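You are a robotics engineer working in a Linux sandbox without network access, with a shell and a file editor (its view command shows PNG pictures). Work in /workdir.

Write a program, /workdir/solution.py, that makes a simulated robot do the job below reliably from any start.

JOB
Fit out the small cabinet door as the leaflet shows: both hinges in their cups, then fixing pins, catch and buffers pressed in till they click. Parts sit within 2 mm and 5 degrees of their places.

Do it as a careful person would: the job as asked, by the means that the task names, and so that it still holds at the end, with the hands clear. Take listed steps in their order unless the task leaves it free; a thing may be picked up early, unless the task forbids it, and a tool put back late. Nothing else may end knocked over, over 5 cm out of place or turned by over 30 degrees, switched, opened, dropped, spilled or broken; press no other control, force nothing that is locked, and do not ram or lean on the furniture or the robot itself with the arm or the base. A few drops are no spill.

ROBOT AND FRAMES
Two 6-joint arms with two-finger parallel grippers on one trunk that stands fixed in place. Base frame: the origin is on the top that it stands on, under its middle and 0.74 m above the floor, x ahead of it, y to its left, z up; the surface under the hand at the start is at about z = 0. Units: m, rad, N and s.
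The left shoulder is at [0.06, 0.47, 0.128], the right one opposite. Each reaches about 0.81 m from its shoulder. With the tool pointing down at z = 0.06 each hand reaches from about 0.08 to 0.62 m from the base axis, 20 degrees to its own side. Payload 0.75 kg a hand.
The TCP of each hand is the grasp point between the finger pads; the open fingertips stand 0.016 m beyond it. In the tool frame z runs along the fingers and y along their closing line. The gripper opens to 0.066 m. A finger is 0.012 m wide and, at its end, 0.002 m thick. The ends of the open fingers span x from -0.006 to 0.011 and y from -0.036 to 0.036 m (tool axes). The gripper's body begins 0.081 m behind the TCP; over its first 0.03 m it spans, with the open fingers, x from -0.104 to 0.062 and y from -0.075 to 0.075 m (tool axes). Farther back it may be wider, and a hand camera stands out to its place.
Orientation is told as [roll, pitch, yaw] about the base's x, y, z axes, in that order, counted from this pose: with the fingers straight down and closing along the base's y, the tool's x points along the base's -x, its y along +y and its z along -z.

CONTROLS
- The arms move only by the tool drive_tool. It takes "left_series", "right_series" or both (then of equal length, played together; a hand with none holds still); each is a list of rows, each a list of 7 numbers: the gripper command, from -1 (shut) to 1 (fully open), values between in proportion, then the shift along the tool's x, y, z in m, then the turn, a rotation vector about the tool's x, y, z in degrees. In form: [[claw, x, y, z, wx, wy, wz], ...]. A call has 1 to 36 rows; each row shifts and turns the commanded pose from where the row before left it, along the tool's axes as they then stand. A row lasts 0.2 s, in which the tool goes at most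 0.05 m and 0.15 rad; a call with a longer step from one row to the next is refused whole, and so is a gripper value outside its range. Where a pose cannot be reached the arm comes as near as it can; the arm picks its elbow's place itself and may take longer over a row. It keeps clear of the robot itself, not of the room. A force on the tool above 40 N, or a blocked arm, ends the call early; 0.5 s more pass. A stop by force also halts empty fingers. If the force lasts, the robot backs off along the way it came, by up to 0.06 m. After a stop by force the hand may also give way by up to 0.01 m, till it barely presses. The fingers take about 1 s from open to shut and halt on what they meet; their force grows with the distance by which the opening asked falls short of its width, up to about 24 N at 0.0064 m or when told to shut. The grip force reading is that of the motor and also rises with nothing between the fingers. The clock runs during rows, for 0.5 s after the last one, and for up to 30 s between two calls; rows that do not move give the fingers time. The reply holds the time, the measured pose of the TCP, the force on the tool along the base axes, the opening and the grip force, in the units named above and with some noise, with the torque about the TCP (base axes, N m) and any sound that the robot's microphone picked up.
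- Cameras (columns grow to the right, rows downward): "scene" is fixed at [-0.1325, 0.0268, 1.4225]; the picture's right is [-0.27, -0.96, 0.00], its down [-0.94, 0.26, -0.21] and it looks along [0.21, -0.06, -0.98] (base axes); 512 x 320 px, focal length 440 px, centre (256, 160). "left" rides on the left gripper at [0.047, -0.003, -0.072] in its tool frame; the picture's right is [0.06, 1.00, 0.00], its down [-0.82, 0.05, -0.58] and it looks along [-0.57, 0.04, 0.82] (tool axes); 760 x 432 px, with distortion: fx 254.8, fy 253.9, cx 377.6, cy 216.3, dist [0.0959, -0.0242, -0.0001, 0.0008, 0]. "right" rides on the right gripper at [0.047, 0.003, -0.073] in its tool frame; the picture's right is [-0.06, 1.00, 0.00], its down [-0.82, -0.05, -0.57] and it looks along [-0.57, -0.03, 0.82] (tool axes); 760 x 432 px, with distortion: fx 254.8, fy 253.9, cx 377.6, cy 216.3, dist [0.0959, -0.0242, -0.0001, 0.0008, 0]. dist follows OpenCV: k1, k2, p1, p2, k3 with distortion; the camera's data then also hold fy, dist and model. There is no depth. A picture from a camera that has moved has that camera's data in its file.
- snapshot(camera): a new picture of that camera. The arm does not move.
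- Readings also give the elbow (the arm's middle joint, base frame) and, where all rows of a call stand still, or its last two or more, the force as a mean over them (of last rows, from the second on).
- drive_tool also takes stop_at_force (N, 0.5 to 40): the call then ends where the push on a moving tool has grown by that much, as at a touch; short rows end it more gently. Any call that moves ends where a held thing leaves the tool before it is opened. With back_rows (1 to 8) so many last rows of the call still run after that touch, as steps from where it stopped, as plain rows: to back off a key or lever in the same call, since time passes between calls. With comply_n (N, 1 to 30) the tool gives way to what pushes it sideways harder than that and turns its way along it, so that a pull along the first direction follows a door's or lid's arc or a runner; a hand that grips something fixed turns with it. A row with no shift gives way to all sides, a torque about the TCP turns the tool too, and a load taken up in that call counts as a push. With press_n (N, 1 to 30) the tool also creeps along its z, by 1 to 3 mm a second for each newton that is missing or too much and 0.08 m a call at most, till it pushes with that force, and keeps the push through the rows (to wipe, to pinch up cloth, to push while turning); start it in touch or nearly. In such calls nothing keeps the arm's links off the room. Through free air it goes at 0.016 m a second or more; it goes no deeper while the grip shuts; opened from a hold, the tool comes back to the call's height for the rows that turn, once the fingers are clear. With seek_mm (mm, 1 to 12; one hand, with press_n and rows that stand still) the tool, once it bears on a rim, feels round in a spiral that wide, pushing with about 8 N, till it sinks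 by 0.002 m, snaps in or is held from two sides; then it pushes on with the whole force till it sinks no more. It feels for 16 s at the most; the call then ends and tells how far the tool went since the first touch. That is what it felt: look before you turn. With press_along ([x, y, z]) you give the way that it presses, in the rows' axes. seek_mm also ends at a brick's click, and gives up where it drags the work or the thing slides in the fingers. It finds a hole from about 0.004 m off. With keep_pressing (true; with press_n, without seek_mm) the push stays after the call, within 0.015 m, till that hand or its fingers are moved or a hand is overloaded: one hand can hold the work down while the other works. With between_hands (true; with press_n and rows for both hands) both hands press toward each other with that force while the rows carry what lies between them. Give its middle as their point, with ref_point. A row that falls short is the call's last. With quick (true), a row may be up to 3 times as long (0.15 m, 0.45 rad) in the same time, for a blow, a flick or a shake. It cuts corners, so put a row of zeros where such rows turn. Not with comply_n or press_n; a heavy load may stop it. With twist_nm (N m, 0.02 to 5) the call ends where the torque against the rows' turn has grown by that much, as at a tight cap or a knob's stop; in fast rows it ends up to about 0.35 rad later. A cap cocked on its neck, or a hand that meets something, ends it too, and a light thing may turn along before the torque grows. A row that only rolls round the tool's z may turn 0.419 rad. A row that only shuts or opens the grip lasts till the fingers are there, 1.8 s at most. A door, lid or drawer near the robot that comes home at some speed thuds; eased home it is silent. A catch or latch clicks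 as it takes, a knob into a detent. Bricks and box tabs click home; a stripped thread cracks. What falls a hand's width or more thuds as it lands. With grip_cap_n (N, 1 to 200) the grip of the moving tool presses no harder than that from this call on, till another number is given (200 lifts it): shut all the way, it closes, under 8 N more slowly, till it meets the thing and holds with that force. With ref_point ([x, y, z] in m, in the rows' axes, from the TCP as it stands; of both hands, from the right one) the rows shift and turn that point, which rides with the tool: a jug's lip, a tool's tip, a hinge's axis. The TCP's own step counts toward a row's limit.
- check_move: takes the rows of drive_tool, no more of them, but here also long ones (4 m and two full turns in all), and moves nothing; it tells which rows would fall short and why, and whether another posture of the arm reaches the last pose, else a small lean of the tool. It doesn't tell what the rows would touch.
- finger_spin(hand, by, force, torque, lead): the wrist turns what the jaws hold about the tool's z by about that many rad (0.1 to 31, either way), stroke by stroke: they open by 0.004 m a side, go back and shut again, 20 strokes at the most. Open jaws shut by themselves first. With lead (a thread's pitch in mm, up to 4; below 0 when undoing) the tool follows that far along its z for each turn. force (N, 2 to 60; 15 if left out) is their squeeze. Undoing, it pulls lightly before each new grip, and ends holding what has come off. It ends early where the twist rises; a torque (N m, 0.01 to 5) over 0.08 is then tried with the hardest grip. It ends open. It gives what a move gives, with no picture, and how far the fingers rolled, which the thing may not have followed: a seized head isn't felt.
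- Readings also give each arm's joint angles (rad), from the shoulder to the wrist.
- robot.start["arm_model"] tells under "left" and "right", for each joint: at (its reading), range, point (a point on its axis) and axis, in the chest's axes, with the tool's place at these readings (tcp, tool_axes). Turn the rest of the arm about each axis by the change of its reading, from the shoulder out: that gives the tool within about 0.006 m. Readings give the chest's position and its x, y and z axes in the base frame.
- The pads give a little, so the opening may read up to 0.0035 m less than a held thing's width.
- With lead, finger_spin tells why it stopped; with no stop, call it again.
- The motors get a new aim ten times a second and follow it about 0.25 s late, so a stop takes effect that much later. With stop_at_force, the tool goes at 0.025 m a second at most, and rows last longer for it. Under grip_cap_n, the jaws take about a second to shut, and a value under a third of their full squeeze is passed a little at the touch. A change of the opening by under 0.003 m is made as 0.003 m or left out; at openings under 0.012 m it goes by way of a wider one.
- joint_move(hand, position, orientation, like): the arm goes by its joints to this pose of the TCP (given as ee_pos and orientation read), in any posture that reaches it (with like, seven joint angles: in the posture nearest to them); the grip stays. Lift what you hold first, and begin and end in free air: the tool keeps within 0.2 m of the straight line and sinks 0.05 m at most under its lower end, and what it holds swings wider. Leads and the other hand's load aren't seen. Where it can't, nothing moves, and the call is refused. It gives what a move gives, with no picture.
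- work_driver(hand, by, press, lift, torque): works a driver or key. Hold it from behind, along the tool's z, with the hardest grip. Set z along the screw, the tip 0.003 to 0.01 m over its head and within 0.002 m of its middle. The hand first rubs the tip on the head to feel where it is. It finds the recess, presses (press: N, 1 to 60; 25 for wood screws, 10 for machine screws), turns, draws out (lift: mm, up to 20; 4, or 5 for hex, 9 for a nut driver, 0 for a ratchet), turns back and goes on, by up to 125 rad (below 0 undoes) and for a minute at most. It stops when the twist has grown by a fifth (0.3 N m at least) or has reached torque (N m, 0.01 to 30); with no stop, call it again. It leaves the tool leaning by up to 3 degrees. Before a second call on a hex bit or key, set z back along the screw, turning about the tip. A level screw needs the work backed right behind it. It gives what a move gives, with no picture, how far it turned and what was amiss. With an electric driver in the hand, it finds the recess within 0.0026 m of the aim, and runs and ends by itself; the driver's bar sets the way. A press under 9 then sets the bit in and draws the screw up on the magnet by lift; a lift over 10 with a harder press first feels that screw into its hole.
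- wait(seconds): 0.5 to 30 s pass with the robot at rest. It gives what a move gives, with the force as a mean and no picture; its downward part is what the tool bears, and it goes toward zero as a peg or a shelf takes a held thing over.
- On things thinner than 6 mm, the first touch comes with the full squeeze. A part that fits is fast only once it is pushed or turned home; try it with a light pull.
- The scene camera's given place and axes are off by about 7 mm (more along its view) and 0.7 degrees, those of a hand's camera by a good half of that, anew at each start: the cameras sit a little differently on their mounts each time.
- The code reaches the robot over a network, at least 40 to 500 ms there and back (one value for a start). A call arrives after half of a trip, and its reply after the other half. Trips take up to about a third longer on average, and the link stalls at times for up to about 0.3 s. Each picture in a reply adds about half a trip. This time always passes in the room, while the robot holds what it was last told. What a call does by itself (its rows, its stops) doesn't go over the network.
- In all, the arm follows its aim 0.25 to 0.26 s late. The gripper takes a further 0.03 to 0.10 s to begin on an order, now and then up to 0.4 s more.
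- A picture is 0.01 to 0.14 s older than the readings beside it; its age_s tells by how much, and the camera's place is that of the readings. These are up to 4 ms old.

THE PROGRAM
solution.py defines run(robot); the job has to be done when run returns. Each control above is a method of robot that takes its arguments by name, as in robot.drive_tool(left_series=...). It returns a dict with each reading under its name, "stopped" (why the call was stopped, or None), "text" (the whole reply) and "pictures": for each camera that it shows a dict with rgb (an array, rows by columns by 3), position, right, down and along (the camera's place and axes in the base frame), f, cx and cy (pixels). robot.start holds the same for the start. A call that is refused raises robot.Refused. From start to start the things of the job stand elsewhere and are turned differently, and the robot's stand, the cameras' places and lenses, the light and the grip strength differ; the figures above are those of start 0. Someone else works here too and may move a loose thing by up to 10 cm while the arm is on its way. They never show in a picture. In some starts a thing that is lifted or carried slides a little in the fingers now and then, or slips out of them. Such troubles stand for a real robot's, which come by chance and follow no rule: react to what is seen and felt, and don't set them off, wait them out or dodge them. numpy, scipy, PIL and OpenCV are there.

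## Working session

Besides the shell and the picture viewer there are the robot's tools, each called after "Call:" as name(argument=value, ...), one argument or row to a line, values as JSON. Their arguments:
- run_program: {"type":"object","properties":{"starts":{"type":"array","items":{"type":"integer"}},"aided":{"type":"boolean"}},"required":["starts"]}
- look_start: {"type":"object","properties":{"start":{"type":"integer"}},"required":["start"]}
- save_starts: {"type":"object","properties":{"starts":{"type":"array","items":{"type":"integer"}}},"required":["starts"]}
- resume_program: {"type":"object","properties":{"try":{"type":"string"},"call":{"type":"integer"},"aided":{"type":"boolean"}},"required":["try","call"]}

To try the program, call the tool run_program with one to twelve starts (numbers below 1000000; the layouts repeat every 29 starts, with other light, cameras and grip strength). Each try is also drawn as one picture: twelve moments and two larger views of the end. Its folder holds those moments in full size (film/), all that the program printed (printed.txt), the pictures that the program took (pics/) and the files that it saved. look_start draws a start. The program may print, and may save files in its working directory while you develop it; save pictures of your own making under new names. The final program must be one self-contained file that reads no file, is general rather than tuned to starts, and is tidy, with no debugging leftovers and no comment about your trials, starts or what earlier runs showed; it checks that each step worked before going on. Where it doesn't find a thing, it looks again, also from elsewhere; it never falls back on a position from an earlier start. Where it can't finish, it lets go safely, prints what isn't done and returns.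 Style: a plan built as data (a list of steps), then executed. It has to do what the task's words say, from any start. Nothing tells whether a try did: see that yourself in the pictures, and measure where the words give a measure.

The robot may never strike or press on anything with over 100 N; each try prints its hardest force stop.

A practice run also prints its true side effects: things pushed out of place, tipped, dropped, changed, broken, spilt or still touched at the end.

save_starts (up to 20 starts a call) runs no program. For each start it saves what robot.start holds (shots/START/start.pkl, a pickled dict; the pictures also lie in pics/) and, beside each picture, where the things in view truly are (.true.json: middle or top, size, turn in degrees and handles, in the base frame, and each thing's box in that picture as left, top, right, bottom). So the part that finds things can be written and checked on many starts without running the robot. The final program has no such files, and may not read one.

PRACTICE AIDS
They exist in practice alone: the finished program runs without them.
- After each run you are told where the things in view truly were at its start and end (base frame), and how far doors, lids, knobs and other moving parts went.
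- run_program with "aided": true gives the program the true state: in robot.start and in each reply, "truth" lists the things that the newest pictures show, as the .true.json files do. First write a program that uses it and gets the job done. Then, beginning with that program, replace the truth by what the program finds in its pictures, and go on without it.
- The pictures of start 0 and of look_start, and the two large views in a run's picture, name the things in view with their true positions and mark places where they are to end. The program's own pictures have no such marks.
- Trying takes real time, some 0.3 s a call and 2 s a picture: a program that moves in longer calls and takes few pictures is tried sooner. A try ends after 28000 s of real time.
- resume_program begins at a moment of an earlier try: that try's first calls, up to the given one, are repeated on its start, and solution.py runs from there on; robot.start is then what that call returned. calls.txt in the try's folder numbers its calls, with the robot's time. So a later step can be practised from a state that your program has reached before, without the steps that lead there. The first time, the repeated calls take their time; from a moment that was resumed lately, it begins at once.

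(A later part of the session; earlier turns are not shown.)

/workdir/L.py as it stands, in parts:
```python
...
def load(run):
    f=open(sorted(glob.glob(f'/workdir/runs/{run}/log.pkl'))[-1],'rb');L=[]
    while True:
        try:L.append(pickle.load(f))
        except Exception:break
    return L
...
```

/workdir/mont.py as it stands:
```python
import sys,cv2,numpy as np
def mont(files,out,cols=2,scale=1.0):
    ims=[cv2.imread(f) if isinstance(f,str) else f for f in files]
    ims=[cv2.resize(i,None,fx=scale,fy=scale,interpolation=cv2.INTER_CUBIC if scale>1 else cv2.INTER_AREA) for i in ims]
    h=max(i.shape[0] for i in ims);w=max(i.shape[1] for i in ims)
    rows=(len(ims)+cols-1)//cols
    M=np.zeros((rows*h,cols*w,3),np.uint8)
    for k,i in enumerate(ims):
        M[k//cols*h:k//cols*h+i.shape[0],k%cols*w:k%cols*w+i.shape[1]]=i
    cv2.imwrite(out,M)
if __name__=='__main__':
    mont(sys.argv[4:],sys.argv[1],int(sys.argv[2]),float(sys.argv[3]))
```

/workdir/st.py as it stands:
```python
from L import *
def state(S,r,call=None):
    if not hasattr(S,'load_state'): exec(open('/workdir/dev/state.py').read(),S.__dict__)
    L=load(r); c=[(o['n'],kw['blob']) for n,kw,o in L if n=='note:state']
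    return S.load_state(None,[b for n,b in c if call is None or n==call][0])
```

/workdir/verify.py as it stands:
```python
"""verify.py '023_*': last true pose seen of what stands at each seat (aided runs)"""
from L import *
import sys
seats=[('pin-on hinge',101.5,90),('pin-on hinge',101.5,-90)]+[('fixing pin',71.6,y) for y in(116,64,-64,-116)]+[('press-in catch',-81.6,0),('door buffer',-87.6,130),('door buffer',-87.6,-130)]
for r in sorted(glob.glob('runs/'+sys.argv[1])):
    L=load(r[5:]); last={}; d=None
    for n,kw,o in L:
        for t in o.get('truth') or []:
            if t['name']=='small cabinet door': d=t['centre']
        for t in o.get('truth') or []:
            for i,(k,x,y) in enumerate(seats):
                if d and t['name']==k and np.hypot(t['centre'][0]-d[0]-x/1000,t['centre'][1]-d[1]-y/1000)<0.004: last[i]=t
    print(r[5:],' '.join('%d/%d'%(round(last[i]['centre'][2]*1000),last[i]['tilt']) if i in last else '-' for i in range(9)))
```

Call:
run_program(
  starts=[21,24,49,50,51,52,53,54,55,56,57,79],
  aided=true,
)

```text
start 21: the program ran to its end; ended at 1509 s after 897 calls; force stops 2, the hardest at 46 N; side effects: none; picture: runs/038_start21/film.png
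truly, at the start (base frame, m): pin-on hinge middle [0.137, 0.291, 0.015], turned -116.0 degrees; pin-on hinge middle [0.407, 0.331, 0.015], turned 41.0 degrees; fixing pin middle [0.4, -0.241, 0.006], turned -153.0 degrees; door buffer middle [0.324, -0.198, 0.008], turned -136.0 degrees; door buffer middle [0.25, -0.218, 0.008], turned -15.0 degrees; press-in catch middle [0.348, -0.365, 0.008], turned -68.0 degrees; small cabinet door middle [0.28, 0.025, 0.009], turned -90.0 degrees; cabinet door leaflet middle [0.57, -0.026, 0.133], turned -91.0 degrees
truly, at the end (base frame, m): pin-on hinge middle [0.382, 0.115, 0.021], turned -90.0 degrees; pin-on hinge middle [0.381, -0.065, 0.022], turned -90.0 degrees; fixing pin middle [0.352, -0.091, 0.019], turned -40.0 degrees; fixing pin middle [0.352, -0.039, 0.019], turned 91.0 degrees; door buffer middle [0.192, 0.154, 0.019], turned 90.0 degrees; press-in catch middle [0.198, 0.024, 0.021], turned -90.0 degrees; small cabinet door middle [0.28, 0.025, 0.009], turned -90.0 degrees
fixing pin 4: the pin does not come to lie right
The door is fitted out.

start 24: the program ran to its end; ended at 1493 s after 884 calls; force stops 0; side effects: none; picture: runs/038_start24/film.png
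truly, at the start (base frame, m): pin-on hinge middle [0.413, 0.203, 0.015], turned -164.0 degrees; fixing pin middle [0.189, -0.382, 0.006], turned -145.0 degrees; fixing pin middle [0.332, -0.204, 0.006], turned -22.0 degrees; door buffer middle [0.194, -0.059, 0.008], turned 129.0 degrees; press-in catch middle [0.325, -0.462, 0.008], turned 147.0 degrees; fittings box leaflet middle [0.558, 0.82, 0.133], turned -90.0 degrees; small cabinet door middle [0.33, -0.025, 0.009], turned -90.0 degrees
truly, at the end (base frame, m): pin-on hinge middle [0.431, 0.066, 0.022], turned -90.0 degrees; pin-on hinge middle [0.432, -0.114, 0.022], turned -89.0 degrees; fixing pin middle [0.402, -0.088, 0.019], turned -178.0 degrees; fixing pin middle [0.402, 0.04, 0.019], turned -102.0 degrees; fixing pin middle [0.401, 0.092, 0.019], turned 177.0 degrees; fixing pin middle [0.402, -0.14, 0.019], turned -120.0 degrees; door buffer middle [0.243, -0.155, 0.019], turned 1.0 degrees; door buffer middle [0.242, 0.105, 0.019], turned 1.0 degrees; press-in catch middle [0.248, -0.025, 0.021], turned -89.0 degrees; small cabinet door middle [0.33, -0.025, 0.009], turned -90.0 degrees
The door is fitted out.

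start 49: the program ran to its end; ended at 1528 s after 1203 calls; force stops 0; side effects: none; picture: runs/038_start49/film.png
truly, at the start (base frame, m): pin-on hinge middle [0.117, 0.213, 0.015], turned -166.0 degrees; pin-on hinge middle [0.328, 0.259, 0.013], turned -38.0 degrees; fixing pin middle [0.399, -0.451, 0.006], turned 113.0 degrees; fixing pin middle [0.146, -0.1, 0.006], turned 128.0 degrees; fixing pin middle [0.439, -0.326, 0.006], turned 21.0 degrees; door buffer middle [0.445, -0.356, 0.008], turned -179.0 degrees; door buffer middle [0.208, -0.214, 0.008], turned 70.0 degrees; press-in catch middle [0.207, -0.45, 0.008], turned -174.0 degrees; fittings box leaflet middle [0.559, 0.82, 0.133], turned -90.0 degrees
truly, at the end (base frame, m): pin-on hinge middle [0.432, 0.065, 0.021], turned -90.0 degrees; pin-on hinge middle [0.432, -0.115, 0.022], turned -90.0 degrees; fixing pin middle [0.402, -0.089, 0.019], turned 123.0 degrees; fixing pin middle [0.402, 0.091, 0.02], turned 156.0 degrees; fixing pin middle [0.402, -0.141, 0.019], turned -64.0 degrees; fixing pin middle [0.402, 0.039, 0.019], turned -104.0 degrees; door buffer middle [0.243, -0.155, 0.019], turned 171.0 degrees; door buffer middle [0.242, 0.105, 0.019], turned -23.0 degrees; press-in catch middle [0.249, -0.025, 0.021], turned -90.0 degrees; small cabinet door middle [0.331, -0.025, 0.009], turned -90.0 degrees
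fixing pin 3: something keeps the fingers from the pin
fixing pin 4: the pin is not where it was seen
fixing pin 4: the pin is not where it was seen
catch: something keeps the fingers from the catch
buffer 2: something keeps the fingers from the buffer
buffer 2: the buffer does not stand in its hole
buffer 2: the buffer has not gone home
buffer 2: the buffer has not gone home
The door is fitted out.

start 50: the program ran to its end; ended at 1452 s after 1039 calls; force stops 4, the hardest at 44 N; side effects: none; picture: runs/038_start50/film.png
truly, at the start (base frame, m): pin-on hinge middle [0.407, 0.331, 0.015], turned 41.0 degrees; fixing pin middle [0.216, -0.332, 0.006], turned -180.0 degrees; door buffer middle [0.324, -0.198, 0.008], turned -136.0 degrees; door buffer middle [0.25, -0.218, 0.008], turned -15.0 degrees; press-in catch middle [0.348, -0.365, 0.008], turned -68.0 degrees
truly, at the end (base frame, m): pin-on hinge middle [0.381, 0.115, 0.022], turned -89.0 degrees; pin-on hinge middle [0.381, -0.065, 0.021], turned -90.0 degrees; fixing pin middle [0.351, -0.091, 0.019], turned -45.0 degrees; fixing pin middle [0.352, 0.141, 0.019], turned 111.0 degrees; fixing pin middle [0.352, -0.039, 0.019], turned 153.0 degrees; door buffer middle [0.192, -0.105, 0.019], turned -104.0 degrees; door buffer middle [0.192, 0.155, 0.019], turned 3.0 degrees; press-in catch middle [0.198, 0.025, 0.021], turned -90.0 degrees; small cabinet door middle [0.28, 0.025, 0.009], turned -90.0 degrees
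fixing pin 4: the pin does not come to lie right
The door is fitted out.

start 51: the program ran to its end; ended at 1214 s after 831 calls; force stops 0; side effects: none; picture: runs/038_start51/film.png
truly, at the start (base frame, m): pin-on hinge middle [0.139, 0.254, 0.015], turned -139.0 degrees; pin-on hinge middle [0.326, 0.449, 0.015], turned -171.0 degrees; fixing pin middle [0.027, -0.119, 0.006], turned 101.0 degrees; fixing pin middle [0.324, -0.277, 0.006], turned 66.0 degrees; press-in catch middle [0.227, -0.291, 0.008], turned 105.0 degrees; cabinet door leaflet middle [0.506, 0.118, 0.133], turned -90.0 degrees
truly, at the end (base frame, m): pin-on hinge middle [0.381, -0.065, 0.022], turned -91.0 degrees; pin-on hinge middle [0.381, 0.115, 0.022], turned -90.0 degrees; fixing pin middle [0.351, 0.141, 0.019], turned 170.0 degrees; fixing pin middle [0.351, -0.091, 0.019], turned 140.0 degrees; fixing pin middle [0.351, -0.039, 0.019], turned 149.0 degrees; door buffer middle [0.191, -0.105, 0.019], turned 3.0 degrees; door buffer middle [0.192, 0.155, 0.019], turned 1.0 degrees; press-in catch middle [0.198, 0.025, 0.021], turned -90.0 degrees; cabinet door leaflet middle [0.506, 0.118, 0.133], turned -90.0 degrees; small cabinet door middle [0.28, 0.025, 0.009], turned -90.0 degrees
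hinge 1: the hinge has moved
The door is fitted out.

start 52: the program ran to its end; ended at 1357 s after 879 calls; force stops 0; side effects: none; picture: runs/038_start52/film.png
truly, at the start (base frame, m): pin-on hinge middle [0.481, 0.247, 0.015], turned -121.0 degrees; pin-on hinge middle [0.151, 0.272, 0.015], turned -112.0 degrees; door buffer middle [0.389, -0.207, 0.008], turned -74.0 degrees; press-in catch middle [0.375, -0.389, 0.008], turned 178.0 degrees; cabinet door leaflet middle [0.602, -0.086, 0.133], turned -95.0 degrees; fittings box leaflet middle [0.559, 0.82, 0.133], turned -90.0 degrees; small cabinet door middle [0.33, -0.025, 0.009], turned -90.0 degrees
truly, at the end (base frame, m): pin-on hinge middle [0.432, -0.114, 0.021], turned -90.0 degrees; pin-on hinge middle [0.431, 0.066, 0.021], turned -90.0 degrees; fixing pin middle [0.401, 0.092, 0.019], turned 29.0 degrees; fixing pin middle [0.402, -0.088, 0.019], turned 118.0 degrees; fixing pin middle [0.402, -0.14, 0.019], turned 134.0 degrees; fixing pin middle [0.401, 0.04, 0.02], turned -115.0 degrees; door buffer middle [0.242, -0.155, 0.019], turned -60.0 degrees; door buffer middle [0.242, 0.105, 0.019], turned 2.0 degrees; press-in catch middle [0.248, -0.025, 0.021], turned -90.0 degrees; small cabinet door middle [0.33, -0.025, 0.009], turned -90.0 degrees
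The door is fitted out.

start 53: the program ran to its end; ended at 1247 s after 841 calls; force stops 0; side effects: none; picture: runs/038_start53/film.png
truly, at the start (base frame, m): pin-on hinge middle [0.413, 0.203, 0.015], turned -165.0 degrees; pin-on hinge middle [0.186, 0.371, 0.015], turned 116.0 degrees; fixing pin middle [0.432, -0.237, 0.006], turned -146.0 degrees; fixing pin middle [0.332, -0.204, 0.006], turned -22.0 degrees; door buffer middle [0.368, -0.24, 0.008], turned -52.0 degrees; press-in catch middle [0.325, -0.462, 0.008], turned 147.0 degrees; fittings box leaflet middle [0.559, 0.82, 0.133], turned -90.0 degrees; small cabinet door middle [0.33, -0.025, 0.009], turned -90.0 degrees
truly, at the end (base frame, m): pin-on hinge middle [0.431, 0.065, 0.022], turned -91.0 degrees; pin-on hinge middle [0.431, -0.115, 0.022], turned -90.0 degrees; fixing pin middle [0.401, -0.089, 0.019], turned 121.0 degrees; fixing pin middle [0.401, 0.039, 0.019], turned -151.0 degrees; fixing pin middle [0.401, 0.091, 0.02], turned -161.0 degrees; fixing pin middle [0.401, -0.141, 0.019], turned -174.0 degrees; door buffer middle [0.242, -0.155, 0.019], turned -89.0 degrees; door buffer middle [0.242, 0.105, 0.019], turned 5.0 degrees; press-in catch middle [0.248, -0.025, 0.021], turned -90.0 degrees; small cabinet door middle [0.33, -0.025, 0.009], turned -90.0 degrees
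The door is fitted out.

start 54: the program ran to its end; ended at 1442 s after 917 calls; force stops 0; side effects: none; picture: runs/038_start54/film.png
truly, at the start (base frame, m): pin-on hinge middle [0.083, 0.314, 0.015], turned 165.0 degrees; pin-on hinge middle [0.292, 0.374, 0.015], turned 70.0 degrees; fixing pin middle [0.406, -0.419, 0.006], turned 63.0 degrees; fixing pin middle [0.301, -0.48, 0.006], turned -85.0 degrees; door buffer middle [0.368, -0.448, 0.008], turned -163.0 degrees; press-in catch middle [0.396, -0.325, 0.008], turned 40.0 degrees; fittings box leaflet middle [0.559, 0.82, 0.133], turned -90.0 degrees
truly, at the end (base frame, m): pin-on hinge middle [0.431, -0.115, 0.021], turned -90.0 degrees; pin-on hinge middle [0.431, 0.065, 0.022], turned -89.0 degrees; fixing pin middle [0.402, -0.141, 0.019], turned -31.0 degrees; fixing pin middle [0.402, 0.091, 0.019], turned 70.0 degrees; fixing pin middle [0.402, 0.039, 0.019], turned -70.0 degrees; fixing pin middle [0.402, -0.09, 0.019], turned 166.0 degrees; door buffer middle [0.242, 0.105, 0.019], turned 14.0 degrees; door buffer middle [0.242, -0.155, 0.019], turned -18.0 degrees; press-in catch middle [0.248, -0.025, 0.021], turned -90.0 degrees; small cabinet door middle [0.33, -0.025, 0.009], turned -90.0 degrees
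The door is fitted out.

start 55: the program ran to its end; ended at 1223 s after 839 calls; force stops 0; side effects: none; picture: runs/038_start55/film.png
truly, at the start (base frame, m): pin-on hinge middle [0.161, 0.249, 0.015], turned -153.0 degrees; pin-on hinge middle [0.277, 0.352, 0.013], turned -114.0 degrees; fixing pin middle [0.343, -0.179, 0.006], turned -117.0 degrees; fixing pin middle [0.385, -0.253, 0.006], turned -19.0 degrees; fixing pin middle [0.24, -0.403, 0.006], turned 73.0 degrees; door buffer middle [0.309, -0.161, 0.008], turned -90.0 degrees; press-in catch middle [0.152, -0.199, 0.008], turned 68.0 degrees
truly, at the end (base frame, m): pin-on hinge middle [0.382, 0.116, 0.022], turned -90.0 degrees; pin-on hinge middle [0.382, -0.064, 0.022], turned -91.0 degrees; fixing pin middle [0.352, -0.09, 0.019], turned 166.0 degrees; fixing pin middle [0.352, -0.038, 0.019], turned -120.0 degrees; door buffer middle [0.192, 0.156, 0.019], turned 58.0 degrees; press-in catch middle [0.199, 0.026, 0.021], turned -90.0 degrees; cabinet door leaflet middle [0.533, -0.08, 0.133], turned -95.0 degrees; small cabinet door middle [0.281, 0.026, 0.009], turned -90.0 degrees
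hinge 2: the left arm was stopped on its way
the hinge slipped out of the fingers
The door is fitted out.

start 56: the program ran to its end; ended at 1668 s after 973 calls; force stops 0; side effects: none; picture: runs/038_start56/film.png
truly, at the start (base frame, m): pin-on hinge middle [0.048, 0.13, 0.015], turned 24.0 degrees; pin-on hinge middle [0.279, 0.429, 0.013], turned -52.0 degrees; fixing pin middle [0.331, -0.19, 0.006], turned -109.0 degrees; fixing pin middle [0.115, -0.225, 0.006], turned 164.0 degrees; fixing pin middle [0.235, -0.27, 0.006], turned -24.0 degrees; fixing pin middle [0.128, -0.33, 0.006], turned -144.0 degrees; door buffer middle [0.145, 0.028, 0.008], turned 79.0 degrees; door buffer middle [0.242, -0.366, 0.008], turned 1.0 degrees; press-in catch middle [0.103, -0.131, 0.008], turned 94.0 degrees; small cabinet door middle [0.28, 0.025, 0.009], turned -90.0 degrees; cabinet door leaflet middle [0.533, -0.013, 0.133], turned -81.0 degrees
truly, at the end (base frame, m): pin-on hinge middle [0.381, 0.115, 0.022], turned -91.0 degrees; pin-on hinge middle [0.381, -0.065, 0.021], turned -91.0 degrees; fixing pin middle [0.351, -0.039, 0.019], turned -149.0 degrees; fixing pin middle [0.351, -0.091, 0.019], turned -168.0 degrees; door buffer middle [0.192, 0.156, 0.019], turned 26.0 degrees; door buffer middle [0.192, -0.104, 0.019], turned 0.0 degrees; press-in catch middle [0.198, 0.026, 0.021], turned -90.0 degrees; small cabinet door middle [0.28, 0.025, 0.009], turned -90.0 degrees
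catch: the catch does not find its hole
the catch slipped out of the fingers
The door is fitted out.

start 57: the program ran to its end; ended at 1427 s after 919 calls; force stops 0; side effects: none; picture: runs/038_start57/film.png
truly, at the start (base frame, m): pin-on hinge middle [0.316, 0.236, 0.015], turned 70.0 degrees; pin-on hinge middle [0.146, 0.212, 0.015], turned 100.0 degrees; fixing pin middle [0.121, -0.118, 0.006], turned -110.0 degrees; fixing pin middle [0.068, -0.248, 0.006], turned -36.0 degrees; fixing pin middle [0.457, -0.399, 0.006], turned -9.0 degrees; door buffer middle [0.399, -0.269, 0.008], turned -78.0 degrees; door buffer middle [0.187, -0.137, 0.008], turned -77.0 degrees; press-in catch middle [0.393, -0.235, 0.008], turned 2.0 degrees; fittings box leaflet middle [0.559, 0.82, 0.133], turned -90.0 degrees
truly, at the end (base frame, m): pin-on hinge middle [0.432, 0.065, 0.021], turned -90.0 degrees; pin-on hinge middle [0.432, -0.116, 0.022], turned -90.0 degrees; fixing pin middle [0.402, -0.09, 0.019], turned 162.0 degrees; fixing pin middle [0.402, 0.038, 0.019], turned -153.0 degrees; fixing pin middle [0.402, 0.09, 0.019], turned -104.0 degrees; fixing pin middle [0.402, -0.142, 0.02], turned -180.0 degrees; door buffer middle [0.243, 0.104, 0.019], turned 47.0 degrees; door buffer middle [0.243, -0.156, 0.019], turned -28.0 degrees; press-in catch middle [0.249, -0.026, 0.021], turned -90.0 degrees; cabinet door leaflet middle [0.581, -0.089, 0.133], turned -89.0 degrees; small cabinet door middle [0.331, -0.026, 0.009], turned -90.0 degrees
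The door is fitted out.

start 79: the program ran to its end; ended at 1721 s after 1040 calls; force stops 8, the hardest at 58 N; side effects: none; picture: runs/038_start79/film.png
truly, at the start (base frame, m): pin-on hinge middle [0.137, 0.291, 0.015], turned -116.0 degrees; pin-on hinge middle [0.407, 0.331, 0.015], turned 41.0 degrees; fixing pin middle [0.4, -0.241, 0.006], turned -153.0 degrees; door buffer middle [0.324, -0.198, 0.008], turned -136.0 degrees; door buffer middle [0.25, -0.218, 0.008], turned -15.0 degrees; press-in catch middle [0.348, -0.365, 0.008], turned -68.0 degrees; small cabinet door middle [0.28, 0.025, 0.009], turned -90.0 degrees; cabinet door leaflet middle [0.57, -0.026, 0.133], turned -91.0 degrees
truly, at the end (base frame, m): pin-on hinge middle [0.382, 0.115, 0.022], turned -90.0 degrees; pin-on hinge middle [0.382, -0.065, 0.022], turned -90.0 degrees; fixing pin middle [0.352, -0.092, 0.02], turned 178.0 degrees; fixing pin middle [0.352, 0.141, 0.019], turned 1.0 degrees; fixing pin middle [0.352, -0.039, 0.019], turned 120.0 degrees; door buffer middle [0.193, 0.154, 0.019], turned 0.0 degrees; door buffer middle [0.193, -0.106, 0.019], turned -17.0 degrees; press-in catch middle [0.199, 0.024, 0.021], turned -90.0 degrees; small cabinet door middle [0.281, 0.025, 0.009], turned -90.0 degrees
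fixing pin 4: the pin does not come to lie right
fixing pin 4: the pin is not where it was seen
The door is fitted out.
```

```bash
cd /workdir; python3 verify.py '038_*'; awk '/drag\(/{f=1} f{print} /drag ->|!! drag/{f=0}' runs/038_start79/trace.txt | cut -c1-215 | head -70
```

```text
038_start21 21/1 22/0 19/0 19/0 19/1 19/0 21/0 19/0 19/0
038_start24 22/0 22/0 19/0 19/0 19/0 19/0 21/0 19/0 19/0
038_start49 21/1 22/0 20/0 19/0 19/0 19/0 21/0 19/0 19/0
038_start50 22/1 21/1 19/0 19/0 19/1 19/1 21/0 19/0 19/0
038_start51 22/1 22/1 19/0 20/1 19/1 19/0 21/0 19/0 19/0
038_start52 21/1 21/1 19/0 20/1 19/0 19/0 21/0 19/0 19/0
038_start53 22/1 22/0 20/0 19/0 19/0 19/1 21/0 19/0 19/0
038_start54 22/0 21/2 19/0 19/0 19/1 19/0 21/0 19/0 19/0
038_start55 22/0 22/0 19/0 19/1 19/0 19/0 21/0 19/0 19/0
038_start56 22/1 21/1 19/0 19/0 19/1 19/0 21/0 19/0 19/0
038_start57 21/1 22/0 19/0 19/0 19/0 20/0 21/0 19/0 19/0
038_start79 22/0 22/1 19/0 19/0 19/1 20/1 21/0 19/0 19/0
 523    862    drag(pin@[216.0 -330.8 6.0] m0.69 yaw-268 zx[1.0, -0.0, 0.0])
 523    862      pressings([216.3 -337.6 12.0], ) -> <82:<3:0.4064 right[223.5 -335.3 74.1] w66.0 F[2.9, 1.0, 0.5]>> 0.4s
 523    862     draggings(pin@[216.0 -330.8 6.0] m0.69 yaw-268 zx[1.0, -0.0, 0.0]) -> <82:<3:0.4064 right[223.5 -335.3 74.1] w66.0 F[2.9, 1.0, 0.5]>> 0.4s
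 527    881     moved right [216.3 -340.6 50.0] az-90 t0
 527    881     way_out(pin@[216.0 -330.8 6.0] m0.69 yaw-268 zx[1.0, -0.0, 0.0]) -> [21.3 5.7 0.0] 0.0s
 530    886      drive 4 False right[215.2 -340.6 34.2] w9.2 F[-3.2, -3.1, 10.8] ['stopped in row 3 (right hand): the force on the tool passed its limit at 41 N (the readings are from after the stop); the commanded 
 531    887     settle([216.3 -340.6 32.0] az-90 t0, [3.0 0.0 16.0]) -> 0.0019 right[215.4 -340.6 34.2] w9.5 F[-6.8, -4.0, 17.2]
 532    889      drive 6 False right[215.8 -340.5 34.3] w10.8 F[-5.7, -3.1, 18.0] ['stopped in row 5 (right hand): the force on the tool passed its limit at 58 N (the readings are from after the stop); the commanded
 532    889     lower(right[215.4 -340.6 34.2] w9.5 F[-6.8, -4.0, 17.2], [216.3 -340.6 26.0] az-90 t0, 0.0020) -> 0.0083 right[215.8 -340.5 34.3] w10.8 F[-5.7, -3.1, 18.0]
 534    893    drag -> pin@[237.3 -325.1 6.0] m0.69 yaw-268 zx[1.0, -0.0, 0.0] 
 542    908    drag(pin@[216.2 -331.0 6.0] m0.65 yaw-267 zx[1.0, -0.0, -0.0])
 542    908      pressings([216.5 -337.8 12.0], ) -> <73:<3:0.4406 right[222.2 -334.1 71.0] w66.0 F[-2.1, 0.1, -0.7]>> 0.3s
 542    908     draggings(pin@[216.2 -331.0 6.0] m0.65 yaw-267 zx[1.0, -0.0, -0.0]) -> <73:<3:0.4406 right[222.2 -334.1 71.0] w66.0 F[-2.1, 0.1, -0.7]>> 0.3s
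 546    927     moved right [216.5 -340.8 50.0] az-90 t0
 546    927     way_out(pin@[216.2 -331.0 6.0] m0.65 yaw-267 zx[1.0, -0.0, -0.0]) -> [21.3 5.7 0.0] 0.0s
 549    932      drive 4 False right[216.9 -341.6 34.2] w7.9 F[-2.3, -3.1, 11.0] ['stopped in row 3 (right hand): the force on the tool passed its limit at 40 N (the readings are from after the stop); the commanded 
 550    933     settle([216.5 -340.8 32.0] az-90 t0, [3.0 0.0 16.0]) -> 0.0018 right[216.8 -341.5 34.2] w7.8 F[-4.5, -8.1, 13.4]
 551    935      drive 6 False right[216.9 -341.5 34.3] w7.9 F[-3.2, -3.4, 11.7] ['stopped in row 4 (right hand): the force on the tool passed its limit at 44 N (the readings are from after the stop); the commanded 
 551    935     lower(right[216.8 -341.5 34.2] w7.8 F[-4.5, -8.1, 13.4], [216.5 -340.8 26.0] az-90 t0, 0.0020) -> 0.0083 right[216.9 -341.5 34.3] w7.9 F[-3.2, -3.4, 11.7]
 553    939    drag -> pin@[237.4 -325.3 6.0] m0.65 yaw-267 zx[1.0, -0.0, -0.0] 
 561    954    drag(pin@[216.1 -331.0 6.0] m0.59 yaw-267 zx[1.0, 0.0, -0.0])
 561    954      pressings([216.5 -337.8 12.0], ) -> <71:<3:0.4421 right[224.2 -334.9 71.6] w65.5 F[-0.5, 0.0, -0.5]>> 0.4s
 561    954     draggings(pin@[216.1 -331.0 6.0] m0.59 yaw-267 zx[1.0, 0.0, -0.0]) -> <71:<3:0.4421 right[224.2 -334.9 71.6] w65.5 F[-0.5, 0.0, -0.5]>> 0.4s
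 565    966     moved right [216.5 -340.8 50.0] az-90 t0
 565    966     way_out(pin@[216.1 -331.0 6.0] m0.59 yaw-267 zx[1.0, 0.0, -0.0]) -> [21.3 5.7 0.0] 0.0s
 568    971      drive 4 False right[215.9 -341.1 34.0] w9.2 F[-3.4, -3.4, 10.8] ['stopped in row 3 (right hand): the force on the tool passed its limit at 42 N (the readings are from after the stop); the commanded 
 569    972     settle([216.5 -340.8 32.0] az-90 t0, [3.0 0.0 16.0]) -> 0.0015 right[216.0 -341.1 34.0] w9.2 F[-6.3, -4.9, 15.1]
 570    974      drive 6 False right[215.9 -341.1 34.0] w8.9 F[-3.4, -1.2, 8.0] ['stopped in row 5 (right hand): the force on the tool passed its limit at 47 N (the readings are from after the stop); the commanded p
 570    974     lower(right[216.0 -341.1 34.0] w9.2 F[-6.3, -4.9, 15.1], [216.5 -340.8 26.0] az-90 t0, 0.0020) -> 0.0080 right[215.9 -341.1 34.0] w8.9 F[-3.4, -1.2, 8.0]
 572    978    drag -> pin@[237.3 -325.3 6.0] m0.59 yaw-267 zx[1.0, 0.0, -0.0] 
 580    993    drag(pin@[216.3 -331.3 6.0] m0.63 yaw-268 zx[1.0, 0.0, -0.0])
 580    993      pressings([216.5 -338.1 12.0], ) -> <74:<3:0.4491 right[223.6 -335.2 72.0] w65.8 F[-1.7, -0.1, 0.8]>> 0.2s
 580    993     draggings(pin@[216.3 -331.3 6.0] m0.63 yaw-268 zx[1.0, 0.0, -0.0]) -> <74:<3:0.4491 right[223.6 -335.2 72.0] w65.8 F[-1.7, -0.1, 0.8]>> 0.2s
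 584   1012     moved right [216.5 -341.1 50.0] az-90 t0
 584   1012     way_out(pin@[216.3 -331.3 6.0] m0.63 yaw-268 zx[1.0, 0.0, -0.0]) -> [21.3 5.7 0.0] 0.0s
 588   1018      drive 4 False right[216.4 -341.2 34.2] w9.5 F[-2.3, -3.2, 10.6] ['stopped in row 3 (right hand): the force on the tool passed its limit at 42 N (the readings are from after the stop); the commanded 
 588   1018     settle([216.5 -341.1 32.0] az-90 t0, [3.0 0.0 16.0]) -> 0.0015 right[216.4 -341.2 34.2] w9.5 F[-2.3, -3.2, 10.6]
 589   1020      drive 6 False right[216.2 -341.2 34.3] w9.0 F[-1.0, -1.2, 7.8] ["stopped in row 5 (right hand): the force on the tool changed by as much as was asked; the commanded pose now lies on the row's line, 
 589   1020     lower(right[216.4 -341.2 34.2] w9.5 F[-2.3, -3.2, 10.6], [216.5 -341.1 26.0] az-90 t0, 0.0020) -> 0.0083 right[216.2 -341.2 34.3] w9.0 F[-1.0, -1.2, 7.8]
 591   1023    drag -> pin@[237.5 -325.6 6.0] m0.63 yaw-268 zx[1.0, 0.0, -0.0] 
 675   1140    drag(pin@[215.7 -330.6 6.0] m0.73 yaw-264 zx[1.0, -0.0, -0.0])
 675   1140      pressings([216.4 -337.3 12.0], ) -> <34:<3:0.7239 right[220.3 -335.8 73.6] w66.0 F[2.1, 0.5, 0.9]>> 0.1s
 675   1140     draggings(pin@[215.7 -330.6 6.0] m0.73 yaw-264 zx[1.0, -0.0, -0.0]) -> <34:<3:0.7239 right[220.3 -335.8 73.6] w66.0 F[2.1, 0.5, 0.9]>> 0.1s
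 679   1159     moved right [216.4 -340.3 50.0] az-90 t0
 679   1159     way_out(pin@[215.7 -330.6 6.0] m0.73 yaw-264 zx[1.0, -0.0, -0.0]) -> [21.3 5.7 0.0] 0.0s
 683   1165      drive 4 False right[216.8 -341.0 34.1] w9.0 F[-2.8, -3.7, 12.2] ['stopped in row 3 (right hand): the force on the tool passed its limit at 40 N (the readings are from after the stop); the commanded 
 683   1165     settle([216.4 -340.3 32.0] az-90 t0, [3.0 0.0 16.0]) -> 0.0017 right[216.8 -341.0 34.1] w9.0 F[-2.8, -3.7, 12.2]
 684   1166      drive 6 False right[216.6 -341.1 34.1] w8.5 F[-0.1, -1.2, 8.4] ["stopped in row 5 (right hand): the force on the tool changed by as much as was asked; the commanded pose now lies on the row's line, 
 684   1166     lower(right[216.8 -341.0 34.1] w9.0 F[-2.8, -3.7, 12.2], [216.4 -340.3 26.0] az-90 t0, 0.0020) -> 0.0081 right[216.6 -341.1 34.1] w8.5 F[-0.1, -1.2, 8.4]
 686   1170    drag -> pin@[236.9 -324.9 6.0] m0.73 yaw-264 zx[1.0, -0.0, -0.0] 
 693   1179    drag(pin@[215.1 -331.0 6.0] m0.60 yaw-261 zx[1.0, 0.0, -0.0])
 693   1179      pressings([216.2 -337.7 12.0], ) -> <42:<3:0.6574 right[214.1 -325.2 72.7] w65.8 F[-1.7, -2.9, -0.1]>> 0.2s
 693   1179     draggings(pin@[215.1 -331.0 6.0] m0.60 yaw-261 zx[1.0, 0.0, -0.0]) -> <42:<3:0.6574 right[214.1 -325.2 72.7] w65.8 F[-1.7, -2.9, -0.1]>> 0.2s
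 696   1183     moved right [216.2 -340.7 50.0] az-90 t0
 696   1183     way_out(pin@[215.1 -331.0 6.0] m0.60 yaw-261 zx[1.0, 0.0, -0.0]) -> [21.3 5.7 0.0] 0.0s
 698   1186     settle([216.2 -340.7 32.0] az-90 t0, [3.0 0.0 16.0]) -> 0.0006 right[216.4 -340.9 32.6] w6.5 F[5.3, 1.3, -1.4]
 699   1188     lower(right[216.4 -340.9 32.6] w6.5 F[5.3, 1.3, -1.4], [216.2 -340.7 26.0] az-90 t0, 0.0020) -> 0.0028 right[217.7 -339.6 28.8] w6.3 F[2.8, -2.0, 10.8]
 701   1192    drag -> pin@[236.4 -325.3 6.0] m0.60 yaw-261 zx[1.0, 0.0, -0.0] 
```

```bash
cd /workdir && grep -n "fetchings\|pick(\|pick ->\|inspect ->\|no way\|!!" runs/038_start79/trace.txt | awk -F: '$1>0' | awk '{split($0,a," "); print}' | awk '$2>=510 && $2<=760' | cut -c1-190; python3 - <<'E'
from L import *
L=load('038_start79'); print([(o['n'],kw['step']) for n,kw,o in L if n=='note:state'])
E
cat L.py; cat an42.py | head -50
```

```text
503: 523    862   inspect -> pin@[216.0 -330.8 6.0] m0.69 yaw-268 zx[1.0, -0.0, 0.0] 
506: 523    862   pick(pin@[216.0 -330.8 6.0] m0.69 yaw-268 zx[1.0, -0.0, 0.0], <0:>)
509: 523    862    fetchings(pin@[216.0 -330.8 6.0] m0.69 yaw-268 zx[1.0, -0.0, 0.0]) -> <0:> 7.8s
510: 523    862    pick(pin@[216.0 -330.8 6.0] m0.69 yaw-268 zx[1.0, -0.0, 0.0], <0:>)
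537: 542    908   inspect -> pin@[216.2 -331.0 6.0] m0.65 yaw-267 zx[1.0, -0.0, -0.0] 
539: 542    908   pick(pin@[216.2 -331.0 6.0] m0.65 yaw-267 zx[1.0, -0.0, -0.0], <0:>)
542: 542    908    fetchings(pin@[216.2 -331.0 6.0] m0.65 yaw-267 zx[1.0, -0.0, -0.0]) -> <0:> 6.9s
543: 542    908    pick(pin@[216.2 -331.0 6.0] m0.65 yaw-267 zx[1.0, -0.0, -0.0], <0:>)
570: 561    954   inspect -> pin@[216.1 -331.0 6.0] m0.59 yaw-267 zx[1.0, 0.0, -0.0] 
572: 561    954   pick(pin@[216.1 -331.0 6.0] m0.59 yaw-267 zx[1.0, 0.0, -0.0], <0:>)
598: 580    993   inspect -> pin@[216.3 -331.3 6.0] m0.63 yaw-268 zx[1.0, 0.0, -0.0] 
600: 580    993   pick(pin@[216.3 -331.3 6.0] m0.63 yaw-268 zx[1.0, 0.0, -0.0], <0:>)
603: 580    993    fetchings(pin@[216.3 -331.3 6.0] m0.63 yaw-268 zx[1.0, 0.0, -0.0]) -> <0:> 7.9s
604: 580    993    pick(pin@[216.3 -331.3 6.0] m0.63 yaw-268 zx[1.0, 0.0, -0.0], <0:>)
631: 599   1038   inspect -> pin@[216.0 -330.9 6.0] m0.61 yaw-265 zx[1.0, 0.0, -0.0] 
632: 599   1038  !! fit the pin does not come to lie right
643: 607   1051   !! inspect the pin is not where it was seen
644: 607   1051  !! fit the pin is not where it was seen
666: 675   1140   inspect -> pin@[215.7 -330.6 6.0] m0.73 yaw-264 zx[1.0, -0.0, -0.0] 
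669: 675   1140   pick(pin@[215.7 -330.6 6.0] m0.73 yaw-264 zx[1.0, -0.0, -0.0], <0:>)
672: 675   1140    fetchings(pin@[215.7 -330.6 6.0] m0.73 yaw-264 zx[1.0, -0.0, -0.0]) -> <0:> 7.9s
673: 675   1140    pick(pin@[215.7 -330.6 6.0] m0.73 yaw-264 zx[1.0, -0.0, -0.0], <0:>)
700: 693   1179   inspect -> pin@[215.1 -331.0 6.0] m0.60 yaw-261 zx[1.0, 0.0, -0.0] 
702: 693   1179   pick(pin@[215.1 -331.0 6.0] m0.60 yaw-261 zx[1.0, 0.0, -0.0], <0:>)
726: 708   1200   inspect -> pin@[223.8 -329.2 6.0] m0.66 yaw-267 zx[1.0, 0.0, -0.0] 
728: 708   1200   pick(pin@[223.8 -329.2 6.0] m0.66 yaw-267 zx[1.0, 0.0, -0.0], <0:>)
731: 708   1200    fetchings(pin@[223.8 -329.2 6.0] m0.66 yaw-267 zx[1.0, 0.0, -0.0]) -> <87:<2:0.2305 hold(right (0, 0, -1.3) w22.6 f-1 l-12 g4.0)>> 6.6s
732: 708   1200    pick(pin@[223.8 -329.2 6.0] m0.66 yaw-267 zx[1.0, 0.0, -0.0], <80:hold(right (0, 0, -1.3) w22.6 f-1 l-12 g4.0)>)
740: 719   1229    pick -> right[226.0 -330.6 49.0] w21.7 F[-0.9, -0.1, -1.8] 
760: 733   1253   inspect -> pin@[267.3 26.7 24.0] m1.00 yaw-104 zx[1.0, -0.0, -0.0] 
762: 733   1253   pick(pin@[267.3 26.7 24.0] m1.00 yaw-104 zx[1.0, -0.0, -0.0], <2:hold(left (0, 0, 5.5) w12 f1 l52 g6.5)>)
771: 745   1274   pick -> left[270.5 37.1 65.9] w10.8 F[0.2, -0.2, -2.2] 
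[(105, 'hinge 1'), (193, 'hinge 2'), (272, 'fixing pin 1'), (358, 'fixing pin 2'), (438, 'fixing pin 3'), (516, 'fixing pin 4'), (601, 'fixing pin 4'), (609, 'fixing pin 4'), (793, 'catch'), (881, 'buffer 1'), (958, 'buffer 2')]
import pickle,glob,cv2,numpy as np,runpy,types,os
np.set_printoptions(precision=2,suppress=True,linewidth=200)
from mont import mont
def lib():
    src=''.join(open(f).read() for f in sorted(glob.glob('/workdir/src/*.py')))
    import sys,linecache
    m=types.ModuleType('_lib'); sys.modules['_lib']=m; linecache.cache['_lib.py']=(len(src),None,src.splitlines(True),'_lib.py')
    exec(compile(src,'_lib.py','exec'),m.__dict__); return m
def load(run):
    f=open(sorted(glob.glob(f'/workdir/runs/{run}/log.pkl'))[-1],'rb');L=[]
    while True:
        try:L.append(pickle.load(f))
        except Exception:break
    return L
def pic(p): return dict(p,rgb=cv2.imdecode(p['rgb'],1))
def views(L,S):
    out=[]
    for n,kw,o in L:
        if n=='snapshot': last=(o['pictures'][kw['camera']],o.get('truth'))
        if n=='note:view':
            v=S.View(pic(last[0]),kw['pose'],kw['q'],kw['mount'],kw['width']);v.tag=kw['tag'];v.side=kw['side'];v.truth=last[1];v.n=o['n'];v.kw=kw;out.append(v)
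    return out
def bgr(v): return np.ascontiguousarray(np.clip(v.rgb,0,255).astype(np.uint8)[:,:,::-1])
RUNS9=[0,2,3,5,6,7,9,10,11,13,15,18]
def door_of(L): return [kw['door'] for n,kw,o in L if n=='note:sight'][0]
def all_truth(L):
    seen={}
    for n,kw,o in L:
        for t in o.get('truth') or []: seen[(t['name'],tuple(t['centre']))]=t
    return list(seen.values())
def to_world(L,S):
    d=[t for t in all_truth(L) if t['name']=='small cabinet door'][0]
    return door_of(L)@S.inverse(S.frame([*d['centre'][:2],0.018]))
def crop(im,c,h,s):
    M=np.array([[s,0,s*(h-c[0])],[0,s,s*(h-c[1])]],float)
    return cv2.warpAffine(im,M,(int(2*h*s),int(2*h*s)),flags=cv2.INTER_CUBIC)
def whiten(L,V,S):
    door=door_of(L); g=np.array([[x,y,0] for x in np.linspace(-.07,.05,7) for y in np.linspace(-.1,.1,9)])
    for side in ('left','right'):
        w=[]
        for v in V:
            if v.side==side and v.tag=='cal':
                p=v.project(S.carry(door,g)); c=S.sample(v.rgb,p); w+=list(c[(p[:,1]<165)&(c.min(1)>100)&(c.max(1)<250)])
        w=np.array(w); w=np.median(w/w.mean(1,keepdims=True),0)
        for v in V:
            if v.side==side: v.rgb=(v.rgb/w).astype(np.float32)
    return V
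def data(r,S):
    out,door,T=pickle.load(open(f'/workdir/v/d{r}.pkl','rb')); V=[]
    for o in out:
        v=S.View(dict(rgb=cv2.imdecode(o['png'],1)/0.9,f=o['f'][0],fy=o['f'][1],cx=o['c'][0],cy=o['c'][1],dist=o['d']),o['pose'],None,o['mount'],o['width']); v.tag,v.side,v.truth=o['tag'],o['side'],o['truth']; V.append(v)
    return V,door,T
def kind_of(t,S): return {'pin-on hinge':S.HINGE,'fixing pin':S.PIN,'door buffer':S.BUFFER,'press-in catch':S.CATCH}.get(t['name'])
def draw(v,part,S,h=None,size=220,txt='',gamma=0.7):
    c=v.project(part.place); h=h or 1.25*part.kind.radius*255/max(0.03,(part.place-v.pose[:3,3])@v.pose[:3,2])+6; s=size/2/h
    im=crop((255*(bgr(v)/255.)**gamma).astype(np.uint8),c,h,s)
    for p in (v.project(S.carry(part.pose,S.outline(v,part.kind,part.pose)[0]))-c+h)*s: cv2.circle(im,(int(p[0]),int(p[1])),1,(0,255,0),-1)
    cv2.putText(im,txt,(2,12),0,0.42,(255,255,0)); return im
def tviews(L,S):
    """views of a traced run, by call number"""
    out={}
    for n,kw,o in L:
        if n=='snapshot': last=(o['pictures'][kw['camera']],o.get('truth'))
        if n=='note:view': out[o['n']]=(last,kw)
    return out
def tview(TV,n,S):
    (p,truth),kw=TV[n]; v=S.View(pic(p),kw['pose'],kw['q'],kw['mount'],kw['width'],kw['white']); v.kw=kw; v.truth=truth; v.n=n; return v
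def KIND(S,name): return {k.name:k for k in (S.HINGE,S.CATCH,S.BUFFER,S.PIN)}[name]
from st import *
S=lib()
for k in (1,2):
    for r,i,pose in pickle.load(open(f'v/cases{k}.pkl','rb')):
        f,plan=state(S,r); p=f.bench.parts()[i]; p.pose=pose; F=f.planner.fetchings(p); D=f.planner.draggings(p)
        print(r,p.kind.name,(p.place*1000).round(),len(F),round(F[0][0],3) if F else '',len(D),round(D[0][0],2) if D else '',flush=True)
f,plan=state(S,'024_start1027',566); p=[p for p in f.bench.loose if p.kind is S.PIN][0]; F=f.planner.fetchings(p); print(len(F),[(round(s,3),h.grip.width,round(h.lean/S.DEG)) for s,h in F[:8]])
```

```bash
cd /workdir && grep -n -B7 "!! \(pick\|check\)" runs/038_start49/trace.txt | cut -c1-200 | head -60
```

```text
433- 502    656     moved right [406.4 -464.3 39.3] az-64 t0
434- 503    656     look right[406.4 -464.6 40.0] w25.6 F[-3.1, -0.2, 0.5] drift [0.0 0.0 0.0]
435- 503    656     fit pin@[403.1 -454.4 6.9] m0.93 yaw-249 zx[1.0, -0.01, -0.01] moved [1.0 1.1 0.8] [0.4, -0.1, -4.8]
436- 504    658     settle([406.6 -463.6 34.1] az-69 t0) -> 0.0009 right[407.2 -464.2 34.5] w25.6 F[-2.9, -0.2, 0.7]
437- 505    659     lower(right[407.2 -464.2 34.5] w25.6 F[-2.9, -0.2, 0.7], [406.6 -463.6 22.1] az-69 t0) -> 0.0000 right[407.6 -462.6 22.1] w25.6 F[0.9, 0.7, 1.6]
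438- 506    660     settle([406.6 -463.6 21.1] az-69 t0) -> 0.0004 right[406.8 -463.9 21.1] w25.6 F[-0.5, 0.4, 2.9]
439- 507    661     lower(right[406.8 -463.9 21.1] w25.6 F[-0.5, 0.4, 2.9], [406.6 -463.6 18.1] az-69 t0) -> 0.0026 right[407.3 -463.8 20.8] w24.4 F[-3.4, -0.6, 19.0]
440: 507    661    !! pick something keeps the fingers from the pin
--
686- 721    937     look right[210.7 -529.3 42.3] w27.0 F[0.1, 0.7, 1.5] drift [0.0 0.0 0.0]
687- 721    937     fit catch@[212.4 -525.8 8.2] m0.61 yaw-266 zx[1.0, -0.0, -0.01] moved [-0.1 -1.0 0.1] [0.6, -0.1, -0.9]
688- 723    940     settle([211.1 -531.1 34.8] az-176 t12) -> 0.0005 right[211.1 -530.9 34.9] w27.0 F[0.5, 0.7, -1.9]
689- 724    941     lower(right[211.1 -530.9 34.9] w27.0 F[0.5, 0.7, -1.9], [211.1 -531.1 22.8] az-176 t12) -> 0.0003 right[211.7 -531.0 23.1] w27.0 F[1.1, -0.4, 1.1]
690- 725    942     settle([211.1 -531.1 21.8] az-176 t12) -> 0.0009 right[211.8 -531.1 22.7] w26.8 F[-1.2, 0.9, 10.6]
691- 726    944      drive 2 False right[211.7 -531.1 22.8] w27.0 F[1.7, 1.6, 2.0] ["stopped in row 1 (right hand): the force on the tool changed by as much as was asked; the commanded pose now lies o
692- 727    944     lower(right[211.8 -531.1 22.7] w26.8 F[-1.2, 0.9, 10.6], [211.1 -531.1 18.8] az-176 t12) -> 0.0035 right[212.1 -531.3 22.3] w26.6 F[-1.9, 1.7, 22.0]
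693: 727    944    !! pick something keeps the fingers from the catch
--
906- 909   1182     moved right [456.7 -359.1 39.5] az-1 t0
907- 910   1182     look right[456.5 -356.7 40.5] w28.0 F[-4.2, -1.5, 0.6] drift [0.0 0.0 0.0]
908- 910   1182     fit buffer@[450.2 -359.4 7.8] m0.86 yaw-180 zx[1.0, -0.0, -0.02] moved [1.2 -0.5 0.2] [0.1, 1.3, 0.5]
909- 913   1186     settle([457.9 -359.4 33.6] az-0 t0) -> 0.0005 right[458.3 -359.3 33.6] w28.0 F[0.7, -0.3, -1.2]
910- 915   1188     lower(right[458.3 -359.3 33.6] w28.0 F[0.7, -0.3, -1.2], [457.9 -359.4 21.6] az-0 t0) -> -0.0002 right[460.0 -358.9 21.5] w28.0 F[1.5, 1.1, -0.4]
911- 917   1191     settle([457.9 -359.4 20.6] az-0 t0) -> 0.0005 right[458.4 -359.6 20.6] w28.0 F[-2.2, -0.7, 2.8]
912- 918   1192     lower(right[458.4 -359.6 20.6] w28.0 F[-2.2, -0.7, 2.8], [457.9 -359.4 17.6] az-0 t0) -> 0.0026 right[458.3 -359.4 20.2] w28.2 F[-1.7, 0.0, 16.2]
913: 918   1192    !! pick something keeps the fingers from the buffer
--
1021-1016   1305     moved right [273.9 -160.7 74.2] az-0 t12
1022-1017   1305     look right[272.6 -159.6 74.5] w66.0 F[-1.8, -2.4, -1.0] drift [-1.3 0.9 -0.3]
1023-1017   1305     fit buffer@[246.2 -157.2 20.9] m0.59 yaw-16 zx[-0.01, 0.0, 1.0] moved [1.9 -1.9 0.9] [0.4, 0.4, -0.2]
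1024-1019   1308     moved right [240.2 -165.5 80.9] az40 t25
1025-1020   1308     look right[239.1 -165.1 80.4] w66.0 F[1.4, 2.5, -0.2] drift [-0.7 1.7 -0.3]
1026-1020   1308     fit buffer@[246.2 -157.1 21.2] m0.42 yaw-16 zx[-0.01, 0.02, 1.0] moved [2.0 -1.8 1.2] [1.3, 0.1, 0.0]
1027-1020   1308    seen_in_hole -> <2:False buffer@[246.2 -157.1 21.2] m0.42 yaw-16 zx[-0.01, 0.02, 1.0]> 
1028:1020   1308   !! check the buffer does not stand in its hole
```

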